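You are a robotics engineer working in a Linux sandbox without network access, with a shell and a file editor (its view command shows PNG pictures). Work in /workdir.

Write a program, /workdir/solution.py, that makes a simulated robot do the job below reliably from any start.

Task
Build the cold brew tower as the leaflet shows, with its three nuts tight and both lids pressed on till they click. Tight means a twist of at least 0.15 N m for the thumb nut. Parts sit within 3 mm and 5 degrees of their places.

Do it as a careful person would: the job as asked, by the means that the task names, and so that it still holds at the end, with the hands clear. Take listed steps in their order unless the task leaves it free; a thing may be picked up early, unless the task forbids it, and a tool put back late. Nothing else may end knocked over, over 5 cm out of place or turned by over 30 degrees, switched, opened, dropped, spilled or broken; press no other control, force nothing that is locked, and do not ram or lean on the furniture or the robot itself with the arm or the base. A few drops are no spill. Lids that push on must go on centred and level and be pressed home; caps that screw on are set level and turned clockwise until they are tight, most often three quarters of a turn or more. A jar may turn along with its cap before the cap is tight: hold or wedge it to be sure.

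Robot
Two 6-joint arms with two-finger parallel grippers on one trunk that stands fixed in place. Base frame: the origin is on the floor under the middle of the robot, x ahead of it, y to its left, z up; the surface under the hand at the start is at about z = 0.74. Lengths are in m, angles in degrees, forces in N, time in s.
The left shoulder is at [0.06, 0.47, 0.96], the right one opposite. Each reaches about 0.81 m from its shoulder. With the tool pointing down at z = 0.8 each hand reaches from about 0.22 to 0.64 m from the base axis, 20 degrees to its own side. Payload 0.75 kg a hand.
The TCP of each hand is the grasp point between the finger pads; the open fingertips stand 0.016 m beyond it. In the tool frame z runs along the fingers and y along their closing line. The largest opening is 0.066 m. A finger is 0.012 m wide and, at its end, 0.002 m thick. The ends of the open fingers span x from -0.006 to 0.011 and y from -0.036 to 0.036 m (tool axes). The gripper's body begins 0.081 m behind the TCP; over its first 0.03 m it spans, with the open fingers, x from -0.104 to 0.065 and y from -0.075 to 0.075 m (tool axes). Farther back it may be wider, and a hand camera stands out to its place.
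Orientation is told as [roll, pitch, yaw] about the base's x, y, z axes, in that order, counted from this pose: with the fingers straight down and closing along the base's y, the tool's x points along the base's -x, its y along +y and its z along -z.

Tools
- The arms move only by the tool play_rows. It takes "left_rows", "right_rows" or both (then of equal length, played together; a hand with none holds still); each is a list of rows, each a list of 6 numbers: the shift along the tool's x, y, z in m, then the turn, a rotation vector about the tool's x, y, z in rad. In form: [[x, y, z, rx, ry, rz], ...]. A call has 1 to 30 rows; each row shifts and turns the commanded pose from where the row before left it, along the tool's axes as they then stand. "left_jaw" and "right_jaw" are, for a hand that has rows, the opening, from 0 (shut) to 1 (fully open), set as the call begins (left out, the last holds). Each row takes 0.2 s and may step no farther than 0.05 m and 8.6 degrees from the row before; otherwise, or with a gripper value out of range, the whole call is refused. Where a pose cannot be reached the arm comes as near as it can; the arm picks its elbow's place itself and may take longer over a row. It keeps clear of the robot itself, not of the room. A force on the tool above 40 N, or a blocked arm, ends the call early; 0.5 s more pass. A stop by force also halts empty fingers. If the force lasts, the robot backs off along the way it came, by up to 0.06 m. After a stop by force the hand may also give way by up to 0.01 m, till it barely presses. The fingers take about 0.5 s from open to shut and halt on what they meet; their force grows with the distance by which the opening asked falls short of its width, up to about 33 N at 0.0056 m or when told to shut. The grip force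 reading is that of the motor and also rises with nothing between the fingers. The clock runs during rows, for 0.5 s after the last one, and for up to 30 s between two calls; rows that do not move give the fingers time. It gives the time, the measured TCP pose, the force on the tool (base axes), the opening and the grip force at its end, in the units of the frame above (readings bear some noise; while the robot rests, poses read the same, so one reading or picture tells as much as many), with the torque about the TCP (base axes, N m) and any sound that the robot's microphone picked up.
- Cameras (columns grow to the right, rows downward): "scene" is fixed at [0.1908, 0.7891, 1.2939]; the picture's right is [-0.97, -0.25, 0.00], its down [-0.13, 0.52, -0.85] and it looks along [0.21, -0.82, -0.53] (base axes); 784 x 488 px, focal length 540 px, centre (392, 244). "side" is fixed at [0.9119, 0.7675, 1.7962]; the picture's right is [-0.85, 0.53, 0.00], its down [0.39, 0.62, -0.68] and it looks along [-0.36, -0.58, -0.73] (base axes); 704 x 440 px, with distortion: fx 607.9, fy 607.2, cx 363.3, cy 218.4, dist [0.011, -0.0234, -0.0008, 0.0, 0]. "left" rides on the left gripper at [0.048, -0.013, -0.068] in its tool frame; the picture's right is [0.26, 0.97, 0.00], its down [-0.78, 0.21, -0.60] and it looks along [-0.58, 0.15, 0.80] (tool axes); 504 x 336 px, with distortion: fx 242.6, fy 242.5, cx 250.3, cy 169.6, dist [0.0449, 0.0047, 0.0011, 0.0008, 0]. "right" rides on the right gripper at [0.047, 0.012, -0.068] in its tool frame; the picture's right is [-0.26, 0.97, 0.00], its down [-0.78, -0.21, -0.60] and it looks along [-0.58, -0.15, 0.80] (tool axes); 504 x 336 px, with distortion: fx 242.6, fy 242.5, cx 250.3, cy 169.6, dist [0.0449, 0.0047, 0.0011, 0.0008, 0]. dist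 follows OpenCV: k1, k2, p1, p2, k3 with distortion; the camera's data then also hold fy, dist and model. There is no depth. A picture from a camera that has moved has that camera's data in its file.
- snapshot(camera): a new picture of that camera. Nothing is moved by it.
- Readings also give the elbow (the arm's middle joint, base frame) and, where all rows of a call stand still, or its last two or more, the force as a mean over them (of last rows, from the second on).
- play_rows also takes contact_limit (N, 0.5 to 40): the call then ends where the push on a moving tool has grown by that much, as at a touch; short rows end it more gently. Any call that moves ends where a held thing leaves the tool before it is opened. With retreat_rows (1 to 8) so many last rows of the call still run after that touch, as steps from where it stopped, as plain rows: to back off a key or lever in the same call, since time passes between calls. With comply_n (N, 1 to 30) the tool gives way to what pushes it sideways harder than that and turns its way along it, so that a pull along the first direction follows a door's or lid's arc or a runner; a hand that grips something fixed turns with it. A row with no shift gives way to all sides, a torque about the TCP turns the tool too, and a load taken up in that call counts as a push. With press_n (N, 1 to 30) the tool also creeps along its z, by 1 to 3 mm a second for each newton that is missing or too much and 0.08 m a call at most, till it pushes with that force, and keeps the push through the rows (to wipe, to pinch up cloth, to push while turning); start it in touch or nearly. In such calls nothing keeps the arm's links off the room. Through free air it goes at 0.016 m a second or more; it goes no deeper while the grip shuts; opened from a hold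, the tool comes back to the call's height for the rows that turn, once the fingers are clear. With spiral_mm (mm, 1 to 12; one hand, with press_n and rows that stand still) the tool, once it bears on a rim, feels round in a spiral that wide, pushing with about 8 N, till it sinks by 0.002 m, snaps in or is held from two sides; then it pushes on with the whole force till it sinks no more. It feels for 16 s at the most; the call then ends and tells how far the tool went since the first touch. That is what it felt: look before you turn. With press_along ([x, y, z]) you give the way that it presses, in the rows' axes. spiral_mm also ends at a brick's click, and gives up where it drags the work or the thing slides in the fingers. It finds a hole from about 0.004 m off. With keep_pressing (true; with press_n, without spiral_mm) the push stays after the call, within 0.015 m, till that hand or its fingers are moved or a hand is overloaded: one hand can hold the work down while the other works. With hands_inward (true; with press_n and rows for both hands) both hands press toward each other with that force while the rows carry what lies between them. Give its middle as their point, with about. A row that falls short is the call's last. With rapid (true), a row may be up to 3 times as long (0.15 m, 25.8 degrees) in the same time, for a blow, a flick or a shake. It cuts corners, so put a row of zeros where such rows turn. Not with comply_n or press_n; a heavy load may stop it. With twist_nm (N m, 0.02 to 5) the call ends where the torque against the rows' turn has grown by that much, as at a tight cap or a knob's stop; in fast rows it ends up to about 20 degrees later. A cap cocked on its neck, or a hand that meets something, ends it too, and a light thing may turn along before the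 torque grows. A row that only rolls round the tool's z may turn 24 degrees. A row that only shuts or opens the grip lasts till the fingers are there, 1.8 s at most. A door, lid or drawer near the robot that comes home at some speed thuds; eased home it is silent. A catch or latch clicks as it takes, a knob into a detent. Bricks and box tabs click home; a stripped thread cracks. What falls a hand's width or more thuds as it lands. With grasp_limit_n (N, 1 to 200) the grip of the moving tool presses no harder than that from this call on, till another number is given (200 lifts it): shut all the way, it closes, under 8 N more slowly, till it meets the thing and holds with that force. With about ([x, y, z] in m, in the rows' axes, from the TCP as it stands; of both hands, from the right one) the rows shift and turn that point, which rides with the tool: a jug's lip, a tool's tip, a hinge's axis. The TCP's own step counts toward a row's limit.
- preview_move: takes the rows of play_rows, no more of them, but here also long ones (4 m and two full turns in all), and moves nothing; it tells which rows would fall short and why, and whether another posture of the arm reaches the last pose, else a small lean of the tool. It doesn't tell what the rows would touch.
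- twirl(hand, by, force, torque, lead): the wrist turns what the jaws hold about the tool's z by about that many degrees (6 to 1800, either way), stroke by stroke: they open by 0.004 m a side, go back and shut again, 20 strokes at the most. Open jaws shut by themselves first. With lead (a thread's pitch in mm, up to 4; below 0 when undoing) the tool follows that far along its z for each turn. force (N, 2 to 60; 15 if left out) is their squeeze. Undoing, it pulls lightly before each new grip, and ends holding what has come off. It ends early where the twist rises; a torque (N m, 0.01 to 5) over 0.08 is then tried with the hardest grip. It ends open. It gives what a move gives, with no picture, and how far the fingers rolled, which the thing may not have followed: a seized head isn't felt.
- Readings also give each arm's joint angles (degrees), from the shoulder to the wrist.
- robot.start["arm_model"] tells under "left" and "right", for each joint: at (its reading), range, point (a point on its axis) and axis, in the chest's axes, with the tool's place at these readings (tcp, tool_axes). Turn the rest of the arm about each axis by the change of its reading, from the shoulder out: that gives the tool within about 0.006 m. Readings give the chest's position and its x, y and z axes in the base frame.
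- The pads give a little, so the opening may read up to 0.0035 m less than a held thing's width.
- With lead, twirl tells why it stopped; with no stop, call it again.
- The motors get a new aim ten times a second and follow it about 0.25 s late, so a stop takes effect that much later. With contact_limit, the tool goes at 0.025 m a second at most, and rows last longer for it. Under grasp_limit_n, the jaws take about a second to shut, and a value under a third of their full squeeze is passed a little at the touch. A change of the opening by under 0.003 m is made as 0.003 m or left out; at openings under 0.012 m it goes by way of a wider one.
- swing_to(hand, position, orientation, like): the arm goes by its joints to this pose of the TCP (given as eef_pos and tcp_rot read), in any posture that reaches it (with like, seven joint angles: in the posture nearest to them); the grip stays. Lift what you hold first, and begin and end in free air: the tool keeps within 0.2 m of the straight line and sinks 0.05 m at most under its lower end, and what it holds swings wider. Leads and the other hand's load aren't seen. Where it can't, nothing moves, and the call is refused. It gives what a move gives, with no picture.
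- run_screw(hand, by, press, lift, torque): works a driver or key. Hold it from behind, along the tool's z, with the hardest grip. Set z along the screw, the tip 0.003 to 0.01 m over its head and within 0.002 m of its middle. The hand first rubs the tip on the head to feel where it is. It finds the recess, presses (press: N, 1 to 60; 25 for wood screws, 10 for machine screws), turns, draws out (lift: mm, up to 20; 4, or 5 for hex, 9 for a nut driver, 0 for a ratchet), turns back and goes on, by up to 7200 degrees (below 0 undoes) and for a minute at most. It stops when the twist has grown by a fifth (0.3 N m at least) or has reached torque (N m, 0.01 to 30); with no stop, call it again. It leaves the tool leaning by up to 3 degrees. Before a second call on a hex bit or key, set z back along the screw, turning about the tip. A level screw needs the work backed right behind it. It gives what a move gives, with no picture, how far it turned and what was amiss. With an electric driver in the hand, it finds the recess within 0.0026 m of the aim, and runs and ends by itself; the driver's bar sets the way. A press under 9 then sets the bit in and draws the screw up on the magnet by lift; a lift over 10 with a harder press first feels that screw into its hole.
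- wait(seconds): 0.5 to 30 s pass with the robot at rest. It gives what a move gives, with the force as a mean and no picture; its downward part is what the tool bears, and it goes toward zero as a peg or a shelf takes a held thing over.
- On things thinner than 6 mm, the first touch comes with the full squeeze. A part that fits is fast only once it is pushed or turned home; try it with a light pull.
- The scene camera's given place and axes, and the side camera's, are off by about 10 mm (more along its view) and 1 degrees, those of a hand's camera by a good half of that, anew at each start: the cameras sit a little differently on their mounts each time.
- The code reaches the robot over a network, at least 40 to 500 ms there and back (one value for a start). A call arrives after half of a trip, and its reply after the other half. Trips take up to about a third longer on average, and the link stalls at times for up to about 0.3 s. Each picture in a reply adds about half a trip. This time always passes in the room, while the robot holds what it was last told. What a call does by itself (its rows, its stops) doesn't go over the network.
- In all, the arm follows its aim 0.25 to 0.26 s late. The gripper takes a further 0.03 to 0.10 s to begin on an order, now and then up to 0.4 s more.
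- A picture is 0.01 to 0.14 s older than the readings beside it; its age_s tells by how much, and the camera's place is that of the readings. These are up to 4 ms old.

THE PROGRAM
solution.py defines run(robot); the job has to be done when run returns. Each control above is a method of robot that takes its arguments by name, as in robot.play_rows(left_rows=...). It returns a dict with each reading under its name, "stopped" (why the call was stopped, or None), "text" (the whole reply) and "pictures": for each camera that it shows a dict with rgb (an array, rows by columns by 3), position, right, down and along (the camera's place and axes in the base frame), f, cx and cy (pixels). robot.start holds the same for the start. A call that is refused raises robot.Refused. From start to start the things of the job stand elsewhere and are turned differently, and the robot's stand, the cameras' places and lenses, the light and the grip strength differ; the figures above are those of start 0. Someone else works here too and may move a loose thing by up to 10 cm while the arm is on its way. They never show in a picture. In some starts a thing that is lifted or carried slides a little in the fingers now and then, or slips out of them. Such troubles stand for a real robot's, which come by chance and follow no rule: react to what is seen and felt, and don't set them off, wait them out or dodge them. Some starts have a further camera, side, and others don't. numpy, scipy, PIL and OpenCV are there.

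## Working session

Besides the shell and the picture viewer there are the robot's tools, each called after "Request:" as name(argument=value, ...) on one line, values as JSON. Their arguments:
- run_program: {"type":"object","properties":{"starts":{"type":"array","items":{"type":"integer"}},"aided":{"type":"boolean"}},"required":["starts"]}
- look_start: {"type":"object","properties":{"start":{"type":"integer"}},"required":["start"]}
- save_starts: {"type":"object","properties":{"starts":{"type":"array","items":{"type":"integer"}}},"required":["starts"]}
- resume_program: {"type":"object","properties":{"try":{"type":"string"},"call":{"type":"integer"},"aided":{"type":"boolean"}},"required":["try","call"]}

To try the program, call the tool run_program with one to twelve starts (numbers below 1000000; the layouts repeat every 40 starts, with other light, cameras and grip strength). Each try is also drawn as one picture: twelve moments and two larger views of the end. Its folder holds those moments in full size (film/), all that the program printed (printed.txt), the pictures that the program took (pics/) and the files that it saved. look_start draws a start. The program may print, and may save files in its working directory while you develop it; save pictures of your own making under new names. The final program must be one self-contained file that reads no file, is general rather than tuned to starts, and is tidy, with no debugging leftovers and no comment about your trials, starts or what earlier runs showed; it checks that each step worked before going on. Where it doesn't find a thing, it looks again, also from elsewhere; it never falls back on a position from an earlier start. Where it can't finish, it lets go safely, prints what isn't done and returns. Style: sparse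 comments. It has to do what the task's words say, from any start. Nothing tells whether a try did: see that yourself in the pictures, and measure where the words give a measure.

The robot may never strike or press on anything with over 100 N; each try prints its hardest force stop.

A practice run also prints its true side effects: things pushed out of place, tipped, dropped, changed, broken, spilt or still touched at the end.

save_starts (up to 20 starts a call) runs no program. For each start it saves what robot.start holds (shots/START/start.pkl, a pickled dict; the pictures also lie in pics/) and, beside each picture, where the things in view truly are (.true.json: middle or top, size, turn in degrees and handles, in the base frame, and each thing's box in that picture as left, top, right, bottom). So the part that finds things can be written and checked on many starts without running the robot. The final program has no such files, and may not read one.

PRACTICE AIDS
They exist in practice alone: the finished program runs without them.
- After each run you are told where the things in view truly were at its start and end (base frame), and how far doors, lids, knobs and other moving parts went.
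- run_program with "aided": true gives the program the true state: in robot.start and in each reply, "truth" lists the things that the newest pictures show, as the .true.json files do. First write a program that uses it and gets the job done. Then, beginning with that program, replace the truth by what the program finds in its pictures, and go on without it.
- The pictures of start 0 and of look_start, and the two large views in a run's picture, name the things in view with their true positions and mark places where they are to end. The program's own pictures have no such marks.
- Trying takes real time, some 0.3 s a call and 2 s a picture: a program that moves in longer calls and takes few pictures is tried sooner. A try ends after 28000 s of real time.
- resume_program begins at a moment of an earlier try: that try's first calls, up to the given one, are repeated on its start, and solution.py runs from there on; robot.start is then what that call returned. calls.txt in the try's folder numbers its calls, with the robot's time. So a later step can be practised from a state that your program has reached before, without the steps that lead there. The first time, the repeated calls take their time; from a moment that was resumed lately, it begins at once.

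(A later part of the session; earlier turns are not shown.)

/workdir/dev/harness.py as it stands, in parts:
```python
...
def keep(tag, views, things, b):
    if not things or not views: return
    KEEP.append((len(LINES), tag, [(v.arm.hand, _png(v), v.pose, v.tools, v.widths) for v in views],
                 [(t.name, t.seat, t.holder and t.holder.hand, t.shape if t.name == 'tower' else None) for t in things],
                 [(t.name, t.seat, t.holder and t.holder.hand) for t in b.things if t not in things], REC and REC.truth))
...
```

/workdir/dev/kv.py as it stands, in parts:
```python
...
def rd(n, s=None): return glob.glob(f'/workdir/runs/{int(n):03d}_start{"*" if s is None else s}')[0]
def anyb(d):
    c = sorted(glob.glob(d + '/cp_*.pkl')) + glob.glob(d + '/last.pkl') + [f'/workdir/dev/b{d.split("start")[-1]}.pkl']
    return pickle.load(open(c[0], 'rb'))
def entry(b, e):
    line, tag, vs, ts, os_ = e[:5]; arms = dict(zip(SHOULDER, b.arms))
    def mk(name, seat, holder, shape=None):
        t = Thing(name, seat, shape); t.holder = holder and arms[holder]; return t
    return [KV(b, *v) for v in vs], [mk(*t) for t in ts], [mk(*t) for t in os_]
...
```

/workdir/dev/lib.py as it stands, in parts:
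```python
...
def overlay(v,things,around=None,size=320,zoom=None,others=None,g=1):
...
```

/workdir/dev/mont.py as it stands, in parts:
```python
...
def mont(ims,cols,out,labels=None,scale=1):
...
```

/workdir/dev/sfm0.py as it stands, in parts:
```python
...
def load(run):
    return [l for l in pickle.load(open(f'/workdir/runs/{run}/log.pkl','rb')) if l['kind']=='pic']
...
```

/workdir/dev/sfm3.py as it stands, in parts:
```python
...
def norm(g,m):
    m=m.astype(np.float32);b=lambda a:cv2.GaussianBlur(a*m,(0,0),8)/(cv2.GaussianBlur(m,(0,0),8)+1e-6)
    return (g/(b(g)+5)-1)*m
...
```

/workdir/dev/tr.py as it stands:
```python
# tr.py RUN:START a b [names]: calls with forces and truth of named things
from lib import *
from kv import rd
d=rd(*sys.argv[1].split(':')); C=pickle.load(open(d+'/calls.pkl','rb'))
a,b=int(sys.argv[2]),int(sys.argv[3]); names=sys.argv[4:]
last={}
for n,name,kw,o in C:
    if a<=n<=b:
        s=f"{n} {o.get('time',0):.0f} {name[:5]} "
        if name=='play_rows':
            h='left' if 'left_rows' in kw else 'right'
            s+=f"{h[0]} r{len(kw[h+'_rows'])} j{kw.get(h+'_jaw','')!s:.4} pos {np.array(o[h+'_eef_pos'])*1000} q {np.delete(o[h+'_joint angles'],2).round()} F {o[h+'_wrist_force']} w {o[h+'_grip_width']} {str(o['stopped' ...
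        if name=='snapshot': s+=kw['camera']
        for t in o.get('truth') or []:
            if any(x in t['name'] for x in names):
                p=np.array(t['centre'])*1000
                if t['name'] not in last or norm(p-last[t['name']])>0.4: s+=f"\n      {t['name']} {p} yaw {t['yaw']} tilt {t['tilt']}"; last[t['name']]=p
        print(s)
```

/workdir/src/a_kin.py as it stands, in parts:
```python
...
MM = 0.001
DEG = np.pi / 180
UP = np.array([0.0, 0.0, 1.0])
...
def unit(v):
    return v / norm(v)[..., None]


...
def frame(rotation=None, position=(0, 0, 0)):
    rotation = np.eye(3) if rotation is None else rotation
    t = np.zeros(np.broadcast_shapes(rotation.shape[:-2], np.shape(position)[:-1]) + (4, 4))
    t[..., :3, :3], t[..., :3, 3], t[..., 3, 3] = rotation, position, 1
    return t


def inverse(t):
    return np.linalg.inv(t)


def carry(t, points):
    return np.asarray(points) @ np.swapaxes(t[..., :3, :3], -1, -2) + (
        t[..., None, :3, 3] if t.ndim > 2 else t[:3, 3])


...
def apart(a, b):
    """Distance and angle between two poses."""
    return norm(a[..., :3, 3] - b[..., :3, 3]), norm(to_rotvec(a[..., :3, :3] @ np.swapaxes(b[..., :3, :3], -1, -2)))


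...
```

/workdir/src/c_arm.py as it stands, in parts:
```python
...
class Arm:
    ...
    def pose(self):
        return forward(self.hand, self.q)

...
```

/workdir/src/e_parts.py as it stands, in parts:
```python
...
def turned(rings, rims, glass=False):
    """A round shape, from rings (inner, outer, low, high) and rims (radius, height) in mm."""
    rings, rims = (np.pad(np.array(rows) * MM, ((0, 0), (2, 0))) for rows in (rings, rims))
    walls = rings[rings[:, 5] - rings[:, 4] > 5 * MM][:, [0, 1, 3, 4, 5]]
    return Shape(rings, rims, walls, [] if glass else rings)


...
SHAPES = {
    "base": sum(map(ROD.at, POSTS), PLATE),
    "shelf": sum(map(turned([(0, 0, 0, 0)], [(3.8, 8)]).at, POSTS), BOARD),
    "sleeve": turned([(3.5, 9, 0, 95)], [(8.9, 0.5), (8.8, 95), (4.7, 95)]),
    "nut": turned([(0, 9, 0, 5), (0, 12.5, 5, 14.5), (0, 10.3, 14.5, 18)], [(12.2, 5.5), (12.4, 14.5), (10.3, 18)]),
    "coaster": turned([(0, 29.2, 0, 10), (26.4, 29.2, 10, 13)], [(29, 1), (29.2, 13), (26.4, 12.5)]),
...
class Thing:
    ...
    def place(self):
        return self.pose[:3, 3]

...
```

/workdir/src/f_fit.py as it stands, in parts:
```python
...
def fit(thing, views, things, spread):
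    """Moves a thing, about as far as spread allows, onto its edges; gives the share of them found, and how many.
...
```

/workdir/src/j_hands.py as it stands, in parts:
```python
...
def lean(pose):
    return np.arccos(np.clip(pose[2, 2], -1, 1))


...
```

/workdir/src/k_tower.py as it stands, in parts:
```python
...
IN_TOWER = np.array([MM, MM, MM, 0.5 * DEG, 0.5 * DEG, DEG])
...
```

View /workdir/pics/m.png

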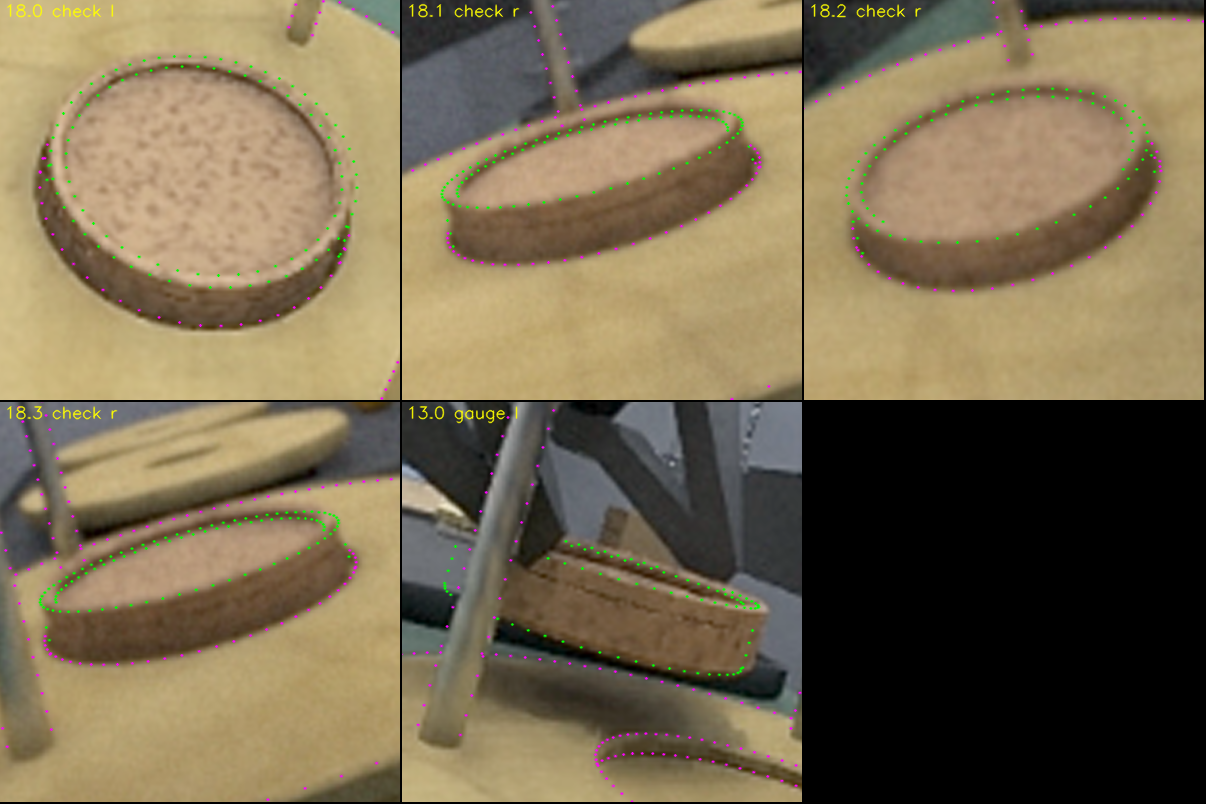

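```bash
cd /workdir/dev; cat > co.py <<'E'
from kv import *
variants={'old':SHAPES['coaster'],
 'a':turned([(0, 29.1, 0, 9), (26.4, 29.1, 9, 13)], [(29, 1), (29.1, 13), (26.4, 13),(26.4,9.2)]),
 'b':turned([(0, 28.9, 0, 9), (26.2, 28.9, 9, 13)], [(28.9, .5), (28.8, 13), (26.2, 13),(26.2,9.2)]),
 'c':turned([(0, 28.9, 0, 9.5), (25.8, 28.9, 9.5, 13)], [(28.9, .5), (28.8, 13), (25.8, 13),(25.8,9.7)]),
}
for s in (0,2,4,6,8,9,10,12):
    d=rd(21,s); b=anyb(d); K=pickle.load(open(d+'/keep.pkl','rb'))
    for e in [e for e in K if e[1]=='check' and e[3][0][0]=='coaster'][:2]:
        V,T,O=entry(b,e); out=f'{s} {len(V)}v '
        for k,sh in variants.items():
            c,base=T; c.shape=sh; tg=base.pose@frame(None,16.3*MM*UP); c.seat=tg
            share,count=fit(c,V,T+O,IN_TOWER*[2,2,2,4,4,1]); off=inverse(tg)@c.pose
            out+=f'| {k} {share:.2f} {(off[:3,3]*1000).round(1)} {np.degrees(lean(off)):.1f} '
        print(out)
E
python3 co.py
```

```text
0 2v | old 0.64 [-0.3 -1.  -1.4] 3.2 | a 0.64 [-0.7  0.1 -0.8] 1.7 | b 0.66 [-0.6  0.  -0.7] 1.4 | c 0.64 [-0.6  0.1 -0.7] 1.0 
0 4v | old 0.61 [-0.1 -0.8 -2.2] 3.3 | a 0.62 [-0.6  0.1 -1.5] 1.6 | b 0.62 [-0.5 -0.  -1.5] 1.4 | c 0.59 [-0.4  0.3 -1.4] 1.1 
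2 2v | old 0.63 [ 3.4 -1.8  0.3] 2.1 | a 0.47 [ 2.4 -0.8  1.3] 3.6 | b 0.53 [ 2.4 -0.6  0.1] 1.0 | c 0.52 [ 2.6 -0.8  0. ] 1.1 
2 4v | old 0.58 [ 1.7 -2.9 -0.5] 1.6 | a 0.52 [ 1.5 -3.1  1.6] 3.8 | b 0.55 [ 1.5 -3.2  1.6] 3.6 | c 0.54 [ 2.3 -3.4  1. ] 5.3 
4 2v | old 0.64 [-1.7  0.9 -2.1] 3.3 | a 0.67 [-1.2  1.4 -0.7] 1.0 | b 0.68 [-0.3  1.5 -1. ] 0.6 | c 0.69 [-0.5  1.3 -1. ] 0.4 
6 2v | old 0.60 [ 0.4 -0.6 -2.1] 3.3 | a 0.69 [ 0.5  0.5 -0.4] 0.4 | b 0.70 [ 0.3  0.5 -0.4] 0.6 | c 0.67 [ 0.7  0.6 -0.6] 0.2 
6 4v | old 0.61 [ 1.3  0.2 -2.2] 3.3 | a 0.66 [ 0.2  0.6 -0.5] 0.4 | b 0.65 [ 0.3  0.6 -0.5] 0.6 | c 0.61 [ 0.8  0.4 -1.2] 0.9 
8 2v | old 0.59 [ 0.9  1.4 -1.1] 2.6 | a 0.50 [ 0.7 -0.8 -1.3] 0.4 | b 0.55 [ 1.2  3.3 -2.1] 4.0 | c 0.49 [ 0.6 -0.8 -1.6] 0.2 
9 2v | old 0.54 [ 0.7  1.4 -1.6] 3.6 | a 0.57 [ 0.8  1.9 -2.3] 4.1 | b 0.57 [ 1.   1.7 -2.1] 4.3 | c 0.57 [ 0.9  1.3 -2.2] 4.1 
9 4v | old 0.62 [-0.5 -1.6 -1.2] 3.2 | a 0.54 [0.5 1.3 0.3] 3.7 | b 0.54 [0.4 1.7 0.3] 3.7 | c 0.52 [0.3 1.5 0.5] 4.0 
10 2v | old 0.60 [ 0.8 -0.1 -2.2] 0.9 | a 0.56 [ 0.8 -0.6 -2.6] 3.1 | b 0.55 [ 1.  -0.5 -2.5] 2.9 | c 0.54 [ 0.9 -1.2 -1.2] 0.2 
12 2v | old 0.63 [ 0.7  0.  -2.6] 3.2 | a 0.55 [-0.4  1.  -1.1] 0.4 | b 0.54 [ 0.9  0.2 -0.9] 1.7 | c 0.54 [ 1.1 -1.8 -1. ] 1.3 
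```

```bash
cd /workdir/dev; cat > co2.py <<'E'
from kv import *
sh=turned([(0, 28.9, 0, 9.5), (25.8, 28.9, 9.5, 13)], [(28.9, .5), (28.8, 13), (25.8, 13),(25.8,9.7)])
ims=[];labs=[]
for s in (2,9,10):
    d=rd(21,s); b=anyb(d); K=pickle.load(open(d+'/keep.pkl','rb'))
    e=[e for e in K if e[1]=='check' and e[3][0][0]=='coaster'][:2][-1]
    V,T,O=entry(b,e); c,base=T; c.shape=sh; tg=base.pose@frame(None,16.3*MM*UP); c.seat=tg
    for v in V: ims.append(overlay(v,T,c,size=300,others=T+O)); labs.append(f'{s} {v.arm.hand}')
mont(ims,4,'/workdir/pics/m.png',labs)
E
python3 co2.py
```

```text
(no output)
```

View /workdir/pics/m.png

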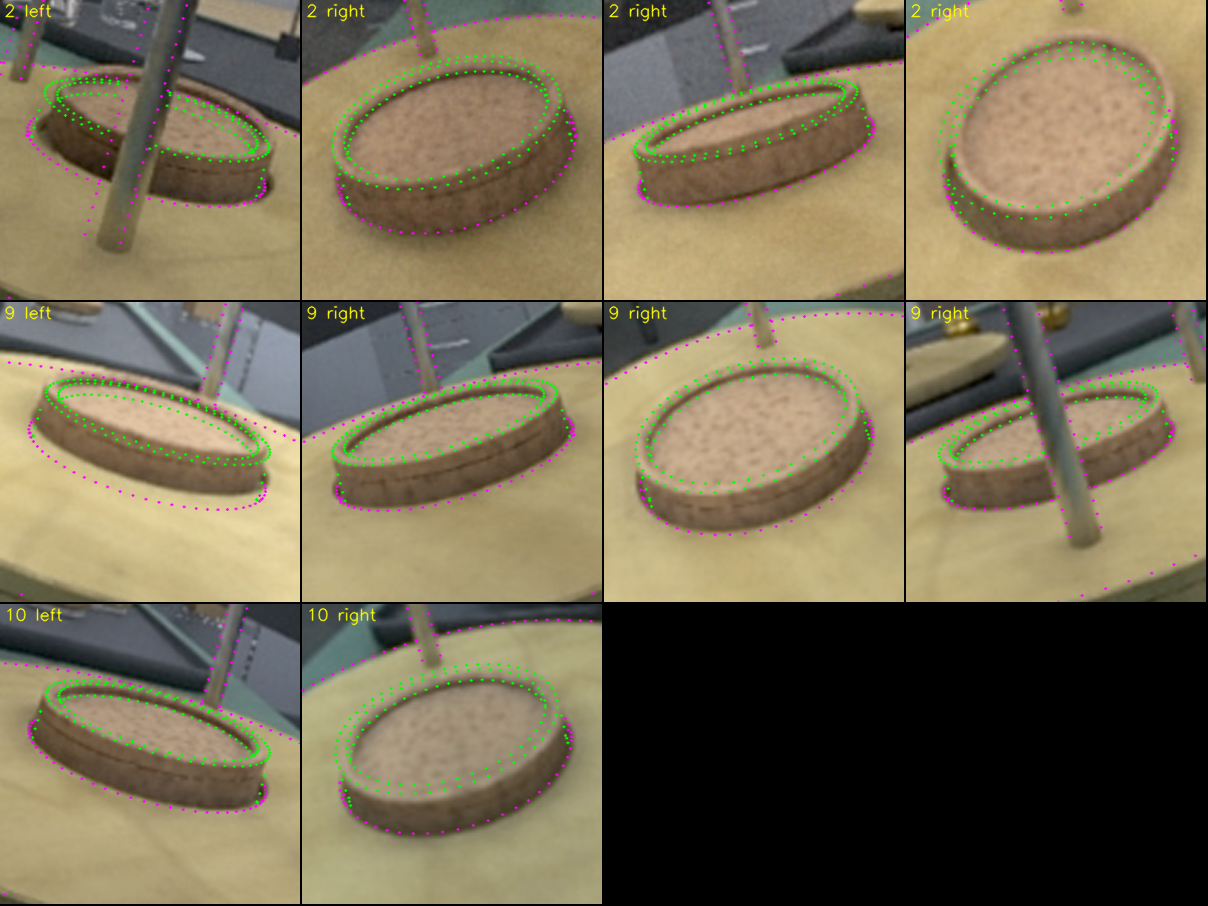

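```bash
cd /workdir; sed -n 1,75p src/d_view.py; grep -n "^def \|^class " src/d_view.py
```

```text
# ---------------------------------------------------------------- cameras

def camera_pose(picture):
    u, _, v = np.linalg.svd(np.column_stack([picture["right"], picture["down"], picture["along"]]))
    return frame(u @ v, picture["position"])


class View:
    """A picture of a hand's camera, with the state of both arms."""

    def __init__(self, arm, picture):
        self.arm, self.rgb = arm, np.asarray(picture["rgb"])
        self.focal = np.array([picture["f"], picture.get("fy", picture["f"])])
        self.centre = np.array([picture["cx"], picture["cy"]])
        self.bend = np.asarray(picture.get("dist", np.zeros(5)), float)
        self.readings = {a.hand: a.reading for a in (arm, arm.partner)}
        self.widths = {a.hand: a.width for a in (arm, arm.partner)}
        self.play = np.zeros(6)
        self.locate()

    def tones(self):
        """The picture with its dark parts lifted, so that their edges count as much."""
        return (255 * (self.rgb / 255) ** 0.7).astype(np.float32)

    def locate(self):
        arm = self.arm
        self.tools = {a.hand: forward(a.hand, self.readings[a.hand] + a.offset) for a in (arm, arm.partner)}
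        self.q = self.readings[arm.hand] + arm.offset + self.play
        self.pose = forward(arm.hand, self.q) @ arm.mount
        self.eye = self.pose[:3, 3]

    def project(self, points):
        """Pixels of points; those behind or far beside the camera end outside the picture."""
        p = (points - self.eye) @ self.pose[:3, :3]
        depth = np.maximum(p[..., 2], 0.5 * np.hypot(p[..., 0], p[..., 1]) + 1e-9)
        x, y = p[..., 0] / depth, p[..., 1] / depth
        k1, k2, p1, p2, k3 = self.bend
        r = x * x + y * y
        gain = 1 + r * (k1 + r * (k2 + r * k3))
        return self.centre + self.focal * np.stack([x * gain + 2 * p1 * x * y + p2 * (r + 2 * x * x),
                                                    y * gain + 2 * p2 * x * y + p1 * (r + 2 * y * y)], -1)

    def straightened(self, pixels):
        matrix = np.column_stack([np.vstack([np.diag(self.focal), [0, 0]]), [*self.centre, 1]])
        return cv2.undistortPoints(np.reshape(pixels, (-1, 1, 2)).astype(float), matrix, self.bend).reshape(-1, 2)

    def onto(self, flat, centre, normal):
        """Where the rays through straightened pixels meet a plane."""
        rays = np.column_stack([flat, np.ones(len(flat))]) @ self.pose[:3, :3].T
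        return self.eye + rays * ((centre - self.eye) @ normal / (rays @ normal))[:, None]

    def sample(self, image, pixels, order=cv2.INTER_LINEAR):
        grid = np.asarray(pixels, np.float32)
        return cv2.remap(image, grid if grid.ndim == 3 else grid[:, None], None, order).reshape(
            grid.shape[:-1] + image.shape[2:])


def sighting(arm, point, azimuth, slant, distance, roll=0.0, low=12 * DEG):
    """The tool's pose from which its camera sees a point, low off the picture's middle and so clear of the fingers.

    slant is the angle between the line of sight and straight down."""
    sight = turn(1, low) @ arm.mount[:3, 2]
    axis = np.cross(sight, UP)
    axes = aim(azimuth, slant, roll)
    rotation = axes @ from_rotvec(unit(axis) * np.arcsin(norm(axis)))
    return frame(rotation, point - distance * axes[:, 2] - rotation @ arm.mount[:3, 3])


# ---------------------------------------------------------------- calibration on the leaflet

PRIOR = np.r_[np.full(6, 3 * DEG), np.full(3, 7 * MM), np.full(3, 0.6 * DEG)]
ENCODER = 0.035 * DEG
5:def camera_pose(picture):
10:class View:
61:def sighting(arm, point, azimuth, slant, distance, roll=0.0, low=12 * DEG):
78:def camera_jacobian(arm, q):
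84:def skew(v):
88:def telling_poses(arm, space, centre, count, rng):
112:def grey_and_mask(view):
118:def matched_points(views, leaflet):
149:def tracked_points(views, leaflet):
186:def reprojection(p, flat, focal, scale):
195:def solve_bundle(normal, right, free):
205:def adjust(arms, sightings, points, scales):
240:def plane_through(points, centre, normal):
251:def calibrate(arms, views, leaflet):
263:def finger_offset(views):
```

```bash
cd /workdir/dev; cat > rg.py <<'E'
from kv import *
REG=np.array([2*MM,2*MM,2*MM,.4*DEG,.4*DEG,.5*DEG])
for s in (4,12,10):
    d=rd(21,s); b=anyb(d); K=pickle.load(open(d+'/keep.pkl','rb'))
    n=0
    for i,e in enumerate(K):
        if e[1]=='tower' and len(e[2])==3:
            n+=1
            if n%3: continue
            V,T,O=entry(b,e); t=T[0]; loose=[o for o in O if o.holder or norm(o.place[:2]-t.place[:2])>.09]
            was=t.seat; out=f'{s} {i} {[o.name for o in O if o.holder]} '
            P=np.array([0,0,.15])
            for v in V:
                t.seat=was; sh0,_=fit(t,[v],loose,REG*1e-3); t.seat=was
                sh,c=fit(t,[v],loose,REG); m=carry(t.seat,P)-carry(was,P); ray=unit(carry(was,P)-v.eye)
                out+=f'| {v.arm.hand[0]} {sh0:.2f}>{sh:.2f} {c:3d} lat {norm(m-ray*(m@ray))*1000:.1f} dep {m@ray*1000:4.1f} rot {np.degrees(apart(was,t.seat)[1]):.1f} '
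            print(out)
E
python3 rg.py
```

```text
4 25 ['beaker'] | l 0.69>0.70 412 lat 0.4 dep -0.4 rot 0.1 | l 0.72>0.77 440 lat 0.4 dep -0.7 rot 0.2 | r 0.76>0.77  96 lat 1.0 dep  0.6 rot 0.3 
4 49 ['sleeve'] | r 0.97>0.97  29 lat 0.2 dep  0.0 rot 0.0 | r 0.88>0.86  96 lat 0.3 dep -0.2 rot 0.2 | l 0.00>0.00   0 lat 0.0 dep  0.0 rot 0.0 
4 79 ['shelf'] | r 0.93>0.95  42 lat 0.1 dep -0.7 rot 0.1 | r 0.77>0.78  61 lat 0.3 dep -0.6 rot 0.2 | l 0.00>0.00   0 lat 0.0 dep  0.0 rot 0.0 
4 91 ['shelf'] | r 0.74>0.81  34 lat 0.5 dep -0.7 rot 0.3 | r 0.88>0.86  43 lat 0.5 dep -0.5 rot 0.2 | l 0.00>0.00   0 lat 0.0 dep  0.0 rot 0.0 
4 111 ['cup'] | l 0.62>0.69 321 lat 0.1 dep -0.6 rot 0.1 | l 0.71>0.71 386 lat 0.2 dep  0.2 rot 0.3 | r 0.52>0.75  51 lat 0.6 dep -1.5 rot 0.4 
4 132 ['filter'] | l 0.69>0.73 158 lat 0.7 dep -1.3 rot 0.4 | l 0.65>0.69 165 lat 0.4 dep -1.3 rot 0.2 | r 0.38>0.00   0 lat 3.8 dep  1.5 rot 1.3 
4 150 ['sleeve'] | r 0.69>0.71 116 lat 0.5 dep -1.0 rot 0.2 | r 0.80>0.81  25 lat 1.0 dep -0.3 rot 0.0 | l 0.00>0.00   0 lat 0.0 dep  0.0 rot 0.0 
4 180 ['shelf'] | r 0.81>0.84 162 lat 0.1 dep -0.3 rot 0.2 | r 0.61>0.73  22 lat 0.4 dep  0.1 rot 0.1 | l 0.00>0.00   0 lat 0.0 dep  0.0 rot 0.0 
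4 198 ['nut'] | r 0.75>0.72 121 lat 0.1 dep -0.3 rot 0.2 | r 0.80>0.83 242 lat 0.1 dep  0.3 rot 0.0 | l 0.16>0.81  38 lat 0.3 dep  1.0 rot 0.5 
4 210 ['nut'] | r 0.78>0.79 227 lat 0.1 dep -0.2 rot 0.1 | r 0.47>0.77 130 lat 1.1 dep -0.2 rot 0.1 | l 0.80>0.85  35 lat 0.8 dep  0.8 rot 0.3 
4 222 ['nut'] | r 0.78>0.76 127 lat 0.1 dep -0.4 rot 0.1 | r 0.81>0.83 244 lat 0.1 dep  0.2 rot 0.0 | l 0.18>0.78  40 lat 0.2 dep  1.4 rot 0.4 
4 234 ['nut'] | r 0.78>0.81 235 lat 0.2 dep -0.6 rot 0.1 | r 0.47>0.74 122 lat 1.0 dep -0.3 rot 0.1 | l 0.75>0.82  49 lat 0.5 dep  0.7 rot 0.1 
4 263 ['nut'] | r 0.73>0.80 334 lat 0.4 dep -0.5 rot 0.6 | r 0.55>0.63 157 lat 0.4 dep -0.5 rot 0.3 | l 0.38>0.73  61 lat 0.9 dep  2.0 rot 0.3 
4 275 ['nut'] | r 0.59>0.64 152 lat 0.8 dep -1.0 rot 0.2 | r 0.75>0.80 330 lat 0.2 dep -0.8 rot 0.6 | l 0.39>0.72  65 lat 1.0 dep  2.1 rot 0.3 
4 287 ['nut'] | r 0.72>0.74 311 lat 0.3 dep -0.3 rot 0.4 | r 0.63>0.64 161 lat 0.5 dep -0.6 rot 0.2 | l 0.58>0.71  65 lat 1.2 dep  1.9 rot 0.2 
12 16 ['coaster'] | l 0.77>0.83 376 lat 0.3 dep -0.0 rot 0.2 | l 0.67>0.93 444 lat 0.4 dep  1.1 rot 0.4 | r 0.49>0.90 188 lat 0.4 dep -1.6 rot 0.3 
12 40 ['brown lid'] | l 0.71>0.77 243 lat 0.2 dep  1.3 rot 0.3 | l 0.81>0.81 373 lat 0.4 dep  0.3 rot 0.1 | r 0.28>0.78 177 lat 2.0 dep  1.7 rot 0.3 
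12 72 ['sleeve'] | r 0.87>0.86 137 lat 0.0 dep -0.7 rot 0.2 | r 0.80>0.77  92 lat 0.2 dep -0.2 rot 0.0 | l 0.62>0.85  22 lat 1.5 dep -0.5 rot 0.1 
12 84 ['sleeve'] | r 0.76>0.74  90 lat 0.4 dep  0.3 rot 0.1 | r 0.86>0.88 136 lat 0.1 dep -0.6 rot 0.1 | l 0.62>0.92  24 lat 1.5 dep -0.4 rot 0.1 
12 96 ['sleeve'] | r 0.87>0.90 146 lat 0.1 dep -0.5 rot 0.1 | r 0.74>0.75  90 lat 0.2 dep -0.1 rot 0.1 | l 0.58>0.85  22 lat 1.4 dep -0.4 rot 0.1 
12 130 ['filter'] | l 0.75>0.75 222 lat 0.2 dep  0.1 rot 0.1 | l 0.56>0.69 232 lat 1.2 dep  1.4 rot 0.1 | r 0.47>0.95 114 lat 1.1 dep  1.3 rot 0.6 
12 154 ['sleeve'] | r 0.70>0.75  40 lat 0.1 dep  0.3 rot 0.1 | r 0.71>0.79 130 lat 0.4 dep  0.4 rot 0.2 | l 0.33>0.93  43 lat 1.2 dep -0.5 rot 0.1 
12 166 ['sleeve'] | r 0.77>0.77 132 lat 0.7 dep  0.1 rot 0.2 | r 0.70>0.70  37 lat 0.3 dep  0.2 rot 0.1 | l 0.37>0.82  37 lat 1.6 dep -0.2 rot 0.2 
12 178 ['sleeve'] | r 0.75>0.72  38 lat 0.1 dep -0.3 rot 0.1 | r 0.74>0.77 128 lat 0.3 dep  0.3 rot 0.2 | l 0.53>0.86  32 lat 1.8 dep -0.4 rot 0.2 
12 190 ['sleeve'] | r 0.71>0.78 136 lat 0.4 dep  0.2 rot 0.2 | r 0.66>0.69  36 lat 0.1 dep  0.0 rot 0.1 | l 0.57>0.80  28 lat 1.7 dep -0.4 rot 0.2 
12 208 ['sleeve'] | r 0.74>0.75 123 lat 0.1 dep  0.1 rot 0.1 | r 0.75>0.78 156 lat 0.5 dep -0.1 rot 0.9 | l 0.41>0.86  42 lat 1.5 dep -0.5 rot 0.1 
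12 220 ['sleeve'] | r 0.71>0.78 156 lat 0.6 dep -0.5 rot 0.9 | r 0.77>0.76 122 lat 0.1 dep  0.2 rot 0.1 | l 0.31>0.85  40 lat 1.4 dep -1.0 rot 0.1 
12 244 ['nut'] | r 0.81>0.80 184 lat 0.0 dep  0.1 rot 0.2 | r 0.84>0.85 243 lat 0.2 dep  0.8 rot 0.2 | l 0.61>0.70  83 lat 0.4 dep -0.5 rot 0.2 
10 24 ['beaker'] | l 0.40>0.78 432 lat 1.8 dep -1.3 rot 0.4 | l 0.82>0.84 487 lat 0.3 dep -0.5 rot 0.1 | r 0.78>0.79 162 lat 0.2 dep -0.2 rot 0.3 
10 47 ['brown lid'] | l 0.74>0.78 298 lat 0.2 dep -0.6 rot 0.2 | l 0.77>0.79 308 lat 0.4 dep -0.8 rot 0.4 | r 0.35>0.73 180 lat 2.0 dep -1.0 rot 0.7 
10 67 ['sleeve'] | r 0.48>0.69  18 lat 1.0 dep  0.8 rot 0.0 | r 0.75>0.74  65 lat 0.1 dep  0.1 rot 0.1 | l 0.00>0.00   0 lat 0.0 dep  0.0 rot 0.0 
10 98 ['shelf'] | r 0.71>0.68  36 lat 0.7 dep -1.1 rot 0.2 | r 0.89>0.89  39 lat 0.1 dep -0.4 rot 0.1 | l 0.00>0.00   0 lat 0.0 dep  0.0 rot 0.0 
10 110 ['shelf'] | r 0.86>0.83  48 lat 0.2 dep -0.5 rot 0.1 | r 0.68>0.67  48 lat 0.2 dep -1.3 rot 0.1 | l 0.00>0.00   0 lat 0.0 dep  0.0 rot 0.0 
10 122 ['shelf'] | r 0.61>0.63  45 lat 0.5 dep -1.1 rot 0.2 | r 0.66>0.82  47 lat 1.1 dep -0.3 rot 0.0 | l 0.61>0.67  12 lat 0.3 dep  0.4 rot 0.0 
10 150 ['filter'] | l 0.53>0.63 160 lat 0.9 dep -0.7 rot 0.3 | l 0.78>0.85 262 lat 0.5 dep -1.4 rot 0.1 | r 0.32>0.92  99 lat 2.3 dep  1.2 rot 0.5 
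```

```bash
cd /workdir; awk '/===== sleeve/{n++} n>=5' runs/021_start10/say.txt | cut -c1-190 | head -60
```

```text
[846 1656] ===== sleeve
[852 1674] inspect sleeve 0.99 [1.55 0.64 0.98] [548.81 247.99 745.98]
[852 1674] plan sleeve left 1.21 (0.0, 35, array([ -37.,   51.,   59.,   35.,   81., -112.]))
[857 1687] last look 0.69 54 0.9 [-1.21  0.66  0.46]
[863 1695] grip 16.6 [ 1.02 -0.05  0.94]
[865 1698] in hand 1 0.88 87 pad [-1.62 -3.4   1.74] foot [-2.54 -2.99  1.77] [-0.63 -0.01  0.35] 16.4
[865 1698] bring 1.06 [[-74.0, 33.0, 44.0, 30.0, 85.0, -61.0], [-74.0, 32.0, 69.0, 34.0, 64.0, -74.0]]
[868 1704] in hand 1 0.89 86 pad [ 0.13 -0.06 -1.56] foot [ 1.95  0.47 -1.65] [ 0.82 -0.85 -0.59] 16.4
[878 1727] in hand 1 0.74 172 pad [-0.02  0.05  0.24] foot [0.31 1.17 0.18] [-0.09 -0.81  0.06] 16.4
[878 1727] tower 0.72 230 [-0.77 -0.54 -2.7 ] [ 0.08  0.1  -0.69] 0.31
[878 1727] off [  2.88   1.23 121.43] 1.0 1.06
[885 1736] probed [ -0.76   0.95 117.61] [-0.89  0.44 -1.05] [ 1.6 -5.   0.5]
[887 1736] in hand 1 0.87 154 pad [ 0.02 -0.03  0.06] foot [ 0.61  0.85 -0.01] [ 0.1  -0.73 -0.07] 16.4
[887 1736] in? [ 0.17 -0.82  0.59]
[888 1739] lower 69 [ 0.05 -0.23  0.14] [ 2.7 -8.5  1.4]
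[889 1741] lower 34 [ 0.55 -0.93 -0.13] [1.2 0.2 2.4]
[890 1743] lower -2 [ 1.34 -1.52  5.96] [-1.4 -0.5 10.3]
[896 1780] in hand 1 0.71 118 pad [-0.19 -0.78 -0.23] foot [-0.94 -1.34 -0.16] [-0.29  0.57  0.15] 16.4
[897 1782] lower -2 [ 0.12 -2.48  5.65] [-2.2 -1.6 11.6]
[909 1810] in hand 1 0.71 140 pad [-0.01  0.68  0.24] foot [-0.14 -0.83  0.33] [ 0.32  1.   -0.15] 16.4
[910 1812] lower -2 [ 0.81 -1.86  5.94] [-0.6  1.   7.1]
[920 1833] in hand 1 0.69 126 pad [ 0.01 -0.61 -0.06] foot [-0.74 -0.74 -0.02] [-0.4   0.29  0.21] 16.4
[921 1835] lower -2 [ 0.43 -3.    5.37] [-2.  -2.3 10.5]
[932 1856] in hand 1 0.68 124 pad [-0.05 -0.08  0.29] foot [-0.36  0.04  0.3 ] [-0.2   0.01  0.13] 16.4
[932 1856] TROUBLE Trouble('the sleeve sticks')
[935 1866] in hand 1 0.8 78 pad [-0.03 -0.34  0.16] foot [ 0.16 -1.34  0.22] [ 0.32  0.59 -0.25] 16.4
[938 1873] in hand 1 0.81 80 pad [-0.03  0.39 -0.06] foot [-0.49 -2.49  0.18] [ 0.45  1.98 -0.27] 16.4
[943 1882] set down sleeve [556.4  249.01 743.  ]
[950 1901] tower 0.69 867 [ 1.23 -2.19  0.59] [-0.18 -0.15  0.08] 0.24
[950 1901] tower 0.71 892 [ 0.11 -0.09 -0.  ] [-0.05 -0.08  0.02] 0.24
[950 1901] tower 0.72 896 [ 0.07 -0.02 -0.09] [-0.02 -0.05 -0.  ] 0.25
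[956 1919] inspect sleeve 0.09 [-3.19 -4.61  1.07] [553.21 244.4  744.07]
[970 1938] stock 0.16 doubt ['sleeve'] wanted ['sleeve'] found []
[987 1970] stock 0.25 doubt ['sleeve'] wanted ['sleeve'] found []
[1021 2037] stock 2.0 doubt ['sleeve'] wanted ['sleeve'] found []
[1021 2037] TROUBLE Trouble('the sleeve is nowhere to be seen')
[1027 2061] tower 0.73 925 [-0.83 -1.09  0.62] [ 0.1  -0.01 -0.11] 0.15
[1027 2061] tower 0.74 940 [-0.    0.03  0.08] [ 0.07 -0.02 -0.02] 0.08
[1027 2061] tower 0.74 938 [ 0.    0.09 -0.01] [ 0.06 -0.02 -0.06] 0.03
[1042 2088] stock 0.16 doubt ['sleeve'] wanted ['sleeve'] found []
[1059 2118] stock 0.25 doubt ['sleeve'] wanted ['sleeve'] found []
[1093 2182] stock 2.0 doubt ['sleeve'] wanted ['sleeve'] found []
[1093 2182] TROUBLE Trouble('the sleeve is nowhere to be seen')
[1099 2206] tower 0.64 819 [0.37 1.28 0.01] [-0.13  0.17  0.07] 0.21
[1099 2206] tower 0.64 817 [-0.12 -0.06  0.06] [-0.03  0.06 -0.01] 0.28
[1099 2206] tower 0.63 811 [-0.05 -0.03  0.05] [-0.01  0.02 -0.  ] 0.3
[1114 2231] stock 0.16 doubt ['sleeve'] wanted ['sleeve'] found []
[1130 2254] stock 0.25 doubt ['sleeve'] wanted ['sleeve'] found []
[1163 2315] stock 2.0 doubt ['sleeve'] wanted ['sleeve'] found []
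[1163 2315] TROUBLE Trouble('the sleeve is nowhere to be seen')
[1169 2337] tower 0.66 819 [ 0.12 -0.78 -0.05] [-0.1   0.    0.01] 0.38
[1169 2337] tower 0.66 820 [-0.   -0.1   0.01] [-0.05 -0.    0.03] 0.42
[1169 2337] tower 0.66 826 [-0.   -0.04  0.01] [-0.03 -0.    0.02] 0.44
[1184 2362] stock 0.16 doubt ['sleeve'] wanted ['sleeve'] found []
[1200 2387] stock 0.25 doubt ['sleeve'] wanted ['sleeve'] found []
[1234 2448] stock 2.0 doubt ['sleeve'] wanted ['sleeve'] found []
[1234 2448] TROUBLE Trouble('the sleeve is nowhere to be seen')
[1240 2470] tower 0.67 829 [-0.07 -0.2  -0.19] [-0.01 -0.05  0.05] 0.43
[1240 2470] tower 0.67 837 [ 0.03 -0.01 -0.01] [-0.   -0.02  0.01] 0.43
[1240 2470] tower 0.68 841 [ 0.02  0.03 -0.04] [ 0.   -0.01 -0.01] 0.42
```

```bash
cd /workdir; awk '/===== shelf/{n++} n==1' runs/021_start10/say.txt | awk '/===== cup/{exit} 1' | grep -v tower | cut -c1-150
```

```text
[558 1139] ===== shelf
[563 1154] inspect shelf 1.25 [-0.85  0.89  2.11] [343.43  89.55 757.98]
[563 1154] plan shelf left 1.28 (0.042, 50, array([-34.,  49.,  87., -62.,  60., 126.]))
[568 1171] last look 0.61 95 1.06 [-0.19 -0.07  0.2 ]
[572 1178] grip 52.5 [ 1.76 -0.67  3.24]
[574 1180] in hand 1 0.69 60 pad [1.38 0.34 1.59] foot [1.49 0.44 1.23] [-0.12 -0.49  0.53] 52.5
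[574 1180] bring 1.28 [[-77.0, 37.0, 58.0, 50.0, 75.0, -86.0], [-77.0, 46.0, 69.0, 56.0, 63.0, -103.0]]
[577 1190] in hand 1 0.62 57 pad [-0.98 -0.68 -2.91] foot [-0.77 -1.61 -6.15] [-3.93  1.    2.74] 50.0
[585 1206] in hand 3 0.41 206 pad [ 0.02 -1.24 -2.86] foot [ 0.36 -1.3  -4.15] [-0.6  -1.52  1.88] 50.0
[585 1206] off [  3.01   1.1  125.67] 3.1 1.27
[589 1212] probed [ -0.33   0.31 125.37] [ 0.68 -0.05  1.89] [-1.3  1.   2.6]
[591 1212] in hand 1 0.64 192 pad [-0.28 -0.39  0.5 ] foot [0.11 0.45 0.86] [ 0.1   4.56 -0.51] 49.8
[591 1212] in? [1.58 2.56 4.28]
[597 1221] in hand 3 0.52 270 pad [ 1.01  0.03 -0.52] foot [ 1.22  0.18 -0.93] [-0.24  0.56  0.57] 49.8
[597 1221] off [ -1.35   1.02 130.97] 5.0 1.25
[601 1228] probed [  0.35   0.28 124.07] [0.82 0.07 2.7 ] [-1.1 -0.5  4.8]
[603 1228] in hand 1 0.59 183 pad [-1.02  0.08 -1.14] foot [-0.36  1.26 -0.99] [-0.14  5.59 -0.23] 49.8
[603 1228] in? [1.81 1.73 5.27]
[609 1237] in hand 3 0.48 247 pad [0.98 0.05 0.72] foot [ 0.96 -0.04  0.61] [-0.06 -0.37  0.15] 49.8
[609 1237] off [ -0.68  -0.79 130.56] 4.8 1.24
[615 1246] probed [ -0.06  -0.02 126.44] [-0.31  0.42  4.58] [-1.2 -0.1  3.2]
[617 1246] in hand 1 0.62 200 pad [-1.02 -0.46  1.98] foot [-0.89 -0.41  1.54] [-0.44  0.93  0.46] 49.8
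[617 1246] in? [1.78 6.35 0.89]
[623 1255] in hand 3 0.5 277 pad [ 1.01  0.19 -2.17] foot [ 0.97  0.28 -1.85] [ 0.61 -0.87 -0.19] 49.8
[623 1255] off [  1.01   1.66 131.9 ] 0.4 1.24
[629 1263] probed [  0.19  -0.24 123.75] [0.48 0.11 5.7 ] [0.  0.7 4.6]
[631 1263] in hand 3 0.57 183 pad [-0.79  0.12 -1.01] foot [-0.6   0.48 -0.95] [-0.26  2.24 -0.23] 49.8
[631 1263] in? [1.61 4.47 1.83]
[637 1272] in hand 3 0.5 251 pad [0.82 0.07 1.33] foot [0.85 0.02 1.11] [-0.02 -0.51  0.35] 49.8
[637 1272] off [  0.33  -0.82 130.76] 1.8 1.24
[641 1279] probed [  0.16  -0.39 125.15] [ 0.79 -0.45  7.39] [-2.4  3.8  4.2]
[643 1279] in hand 1 0.63 175 pad [-1.58 -0.22  0.46] foot [-1.42  0.19  0.7 ] [ 0.19  1.61 -0.3 ] 49.8
[643 1279] in? [3.69 8.13 1.25]
[649 1287] in hand 3 0.52 278 pad [ 1.72  0.15 -0.84] foot [ 1.84  0.08 -1.36] [-0.01 -0.93  0.84] 49.8
[649 1287] off [ -0.48  -1.08 131.66] 1.3 1.23
[651 1291] probed [ -0.45  -0.22 125.06] [0.02 0.   6.58] [-0.3  1.   3.7]
[653 1291] in hand 1 0.61 190 pad [-1.2 -0.8 -1.1] foot [-1.16 -0.51 -0.71] [ 0.02  1.6  -0.64] 49.8
[653 1291] in? [2.87 5.91 1.36]
[659 1300] in hand 3 0.52 218 pad [0.65 0.64 1.54] foot [0.68 0.54 1.27] [-0.07 -0.57  0.4 ] 49.8
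[659 1300] off [  0.91  -0.43 133.37] 1.0 1.24
[661 1304] probed [ -0.34   0.39 125.69] [ 0.95 -0.2   5.73] [-1.5  0.1  5. ]
[663 1304] in hand 1 0.61 196 pad [-1.18 -0.45  0.5 ] foot [-0.56  0.61  0.38] [-0.26  5.31  0.03] 49.8
[663 1304] in? [2.34 6.22 4.68]
[669 1313] in hand 3 0.48 223 pad [-1.24 -0.03  0.87] foot [-1.52 -0.55  0.95] [-0.49 -0.82 -0.29] 49.8
[669 1313] off [  2.09  -2.6  131.84] 4.4 1.25
[675 1322] probed [  0.21  -0.41 124.32] [ 0.51 -0.68 -0.56] [-1.4 -0.8  0.3]
[677 1322] in hand 2 0.73 150 pad [ 1.67  1.32 -2.52] foot [ 1.87  1.44 -2.91] [0.01 0.18 0.59] 49.8
[677 1322] in? [ 0.5  -3.4   0.69]
[678 1325] lower 73 [-0.88 -0.92 -0.16] [-0.9 -1.3  2.4]
[679 1327] lower 36 [-1.5  -0.78 -2.08] [-0.6 -2.5  1.5]
[680 1329] lower -2 [-1.13 -1.33  1.18] [-5.1  6.3  4.3]
[689 1345] CHECK shelf 0.67 264 [ 1.08 -1.15  2.78] [0.77 0.1 ]
[689 1345] CHECKPOINT 7
```

```bash
cd /workdir/dev; sed -i "s/if t\['name'\] not in last or norm(p-last\[t\['name'\]\])>0.4: \(.*\); last\[t\['name'\]\]=p/if all(norm(p-x)>0.4 for x in last.setdefault(t['name'],[])[-30:]): \1; last[t['name']].append(p)/" tr.py; python3 tr.py 21:10 930 946 sleeve | cut -c1-170; python3 tr.py 21:10 689 689 shelf base
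```

```text
930 1856 play_ r r7 j pos [ 434.7 -168.2  970.1] q [  21.   47.   53.   51.  113. -112.] F [-8.4, -3.6, 0.0] w 0.0659 
      bamboo sleeve [546. 303. 792.] yaw 92.0 tilt 0
      bamboo sleeve [312. -39. 917.] yaw 24.0 tilt 0
      bamboo sleeve [394. -86. 910.] yaw -58.0 tilt 0
      bamboo sleeve [ 312. -134.  807.] yaw 44.0 tilt 0
      bamboo sleeve [312. -40. 808.] yaw 139.0 tilt 0
      bamboo sleeve [394. -85. 807.] yaw -2.0 tilt 0
931 0 snaps right
932 0 snaps left
933 1860 play_ l r14 j pos [ 317.6  -38.6 1086.4] q [ 74.  32.  46. -34.  84.  61.] F [-2.9, 8.5, -4.0] w 0.0164 
      bamboo sleeve [ 313.  -38. 1033.] yaw 23.0 tilt 1
      bamboo sleeve [312. -40. 807.] yaw 139.0 tilt 0
934 1866 play_ r r25 j pos [ 342.3 -530.6 1102.5] q [-11. -21. 104.  -1.  84.   1.] F [4.6, -0.5, 2.7] w 0.0659 
935 0 snaps left
936 1870 play_ l r15 j pos [ 493.4  297.8 1090.5] q [ 37.  24.  58. -38. 103.  97.] F [7.7, -5.5, 2.5] w 0.0164 
      bamboo sleeve [ 490.  296. 1038.] yaw 103.0 tilt 1
937 1873 play_ l r9 j pos [555.3 251.2 912.5] q [ 37.  45.  56. -38.  87. 109.] F [-5.7, 3.6, 0.4] w 0.0164 
      bamboo sleeve [552. 252. 859.] yaw 103.0 tilt 2
938 0 snaps left
939 1876 play_ l r8 j pos [560.3 251.9 862.5] q [ 37.  50.  59. -41.  82. 114.] F [1.1, -0.1, 11.1] w 0.0166 
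      bamboo sleeve [555. 254. 814.] yaw 101.0 tilt 3
940 1878 play_ l r7 j pos [559.9 251.4 853.4] q [ 37.  51.  59. -41.  82. 114.] F [-0.1, 0.2, 11.2] w 0.0166 
      bamboo sleeve [546. 302. 792.] yaw 92.0 tilt 0
941 1879 play_ l r1 j0.38 pos [559.8 251.6 853.4] q [ 37.  51.  59. -41.  82. 114.] F [-0.4, 0.7, 0.3] w 0.0254 
      bamboo sleeve [591. 297. 765.] yaw 159.0 tilt 104
942 1881 play_ l r4 j pos [560.7 250.9 864.8] q [ 37.  50.  58. -41.  83. 113.] F [-0.4, -0.1, -2.6] w 0.0254 
      bamboo sleeve [577. 312. 760.] yaw -41.0 tilt 83
943 1882 play_ l r5 j pos [561.6 250.  885.2] q [ 37.  49.  56. -41.  85. 111.] F [0.4, -0.4, -3.6] w 0.0254 
944 1884 play_ l r1 j1.0 pos [562.2 249.  887.5] q [ 37.  48.  56. -41.  85. 111.] F [2.2, -0.6, -2.2] w 0.0655 
945 1889 play_ l r21 j pos [ 141.9  -31.6 1150. ] q [ 96.  18.  61. -44.  84.  75.] F [-0.1, -7.5, 3.9] w 0.0655 
946 1892 play_ l r9 j pos [140.9 -36.4 970. ] q [ 96.  21.  91. -52.  60. 100.] F [-0.3, -0.7, 1.0] w 0.0655 
689 0 snaps left
      tower base [339. -86. 858.] yaw 30.0 tilt 0
      round shelf [340. 250. 759.] yaw -88.0 tilt 0
      round shelf [339. -86. 859.] yaw 30.0 tilt 0
```

```bash
cd /workdir/dev; python3 kv.py 21:10 | tr '|' '\n' | grep -n "stock\|inspect" | tail -24 | tr '\n' ' '; ls ../runs/021_start10/film
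```

```text
94: 93 inspect shelf L182  132: 131 inspect cup L244  144: 143 inspect filter L265  156: 155 inspect sleeve L286  166: 165 inspect sleeve L306  183: 182 inspect sleeve L336  184: 183 stock sleeve L337  185: 184 stock sleeve L338  186: 185 stock sleeve L339  190: 189 stock sleeve L344  191: 190 stock sleeve L345  192: 191 stock sleeve L346  196: 195 stock sleeve L351  197: 196 stock sleeve L352  198: 197 stock sleeve L353  202: 201 stock sleeve L358  203: 202 stock sleeve L359  204: 203 stock sleeve L360  208: 207 stock sleeve L365  209: 208 stock sleeve L366  210: 209 stock sleeve L367  214: 213 stock sleeve L372  215: 214 stock sleeve L373  216: 215 stock sleeve L374 00_0s.png
01_49s.png
02_136s.png
03_248s.png
04_388s.png
05_603s.png
06_928s.png
07_1145s.png
08_1410s.png
09_1736s.png
10_2373s.png
11_2728s.png
```

```bash
cd /workdir/dev; python3 kv.py 21:10 183.0123 full=1 cols=2
```

```text
(no output)
```

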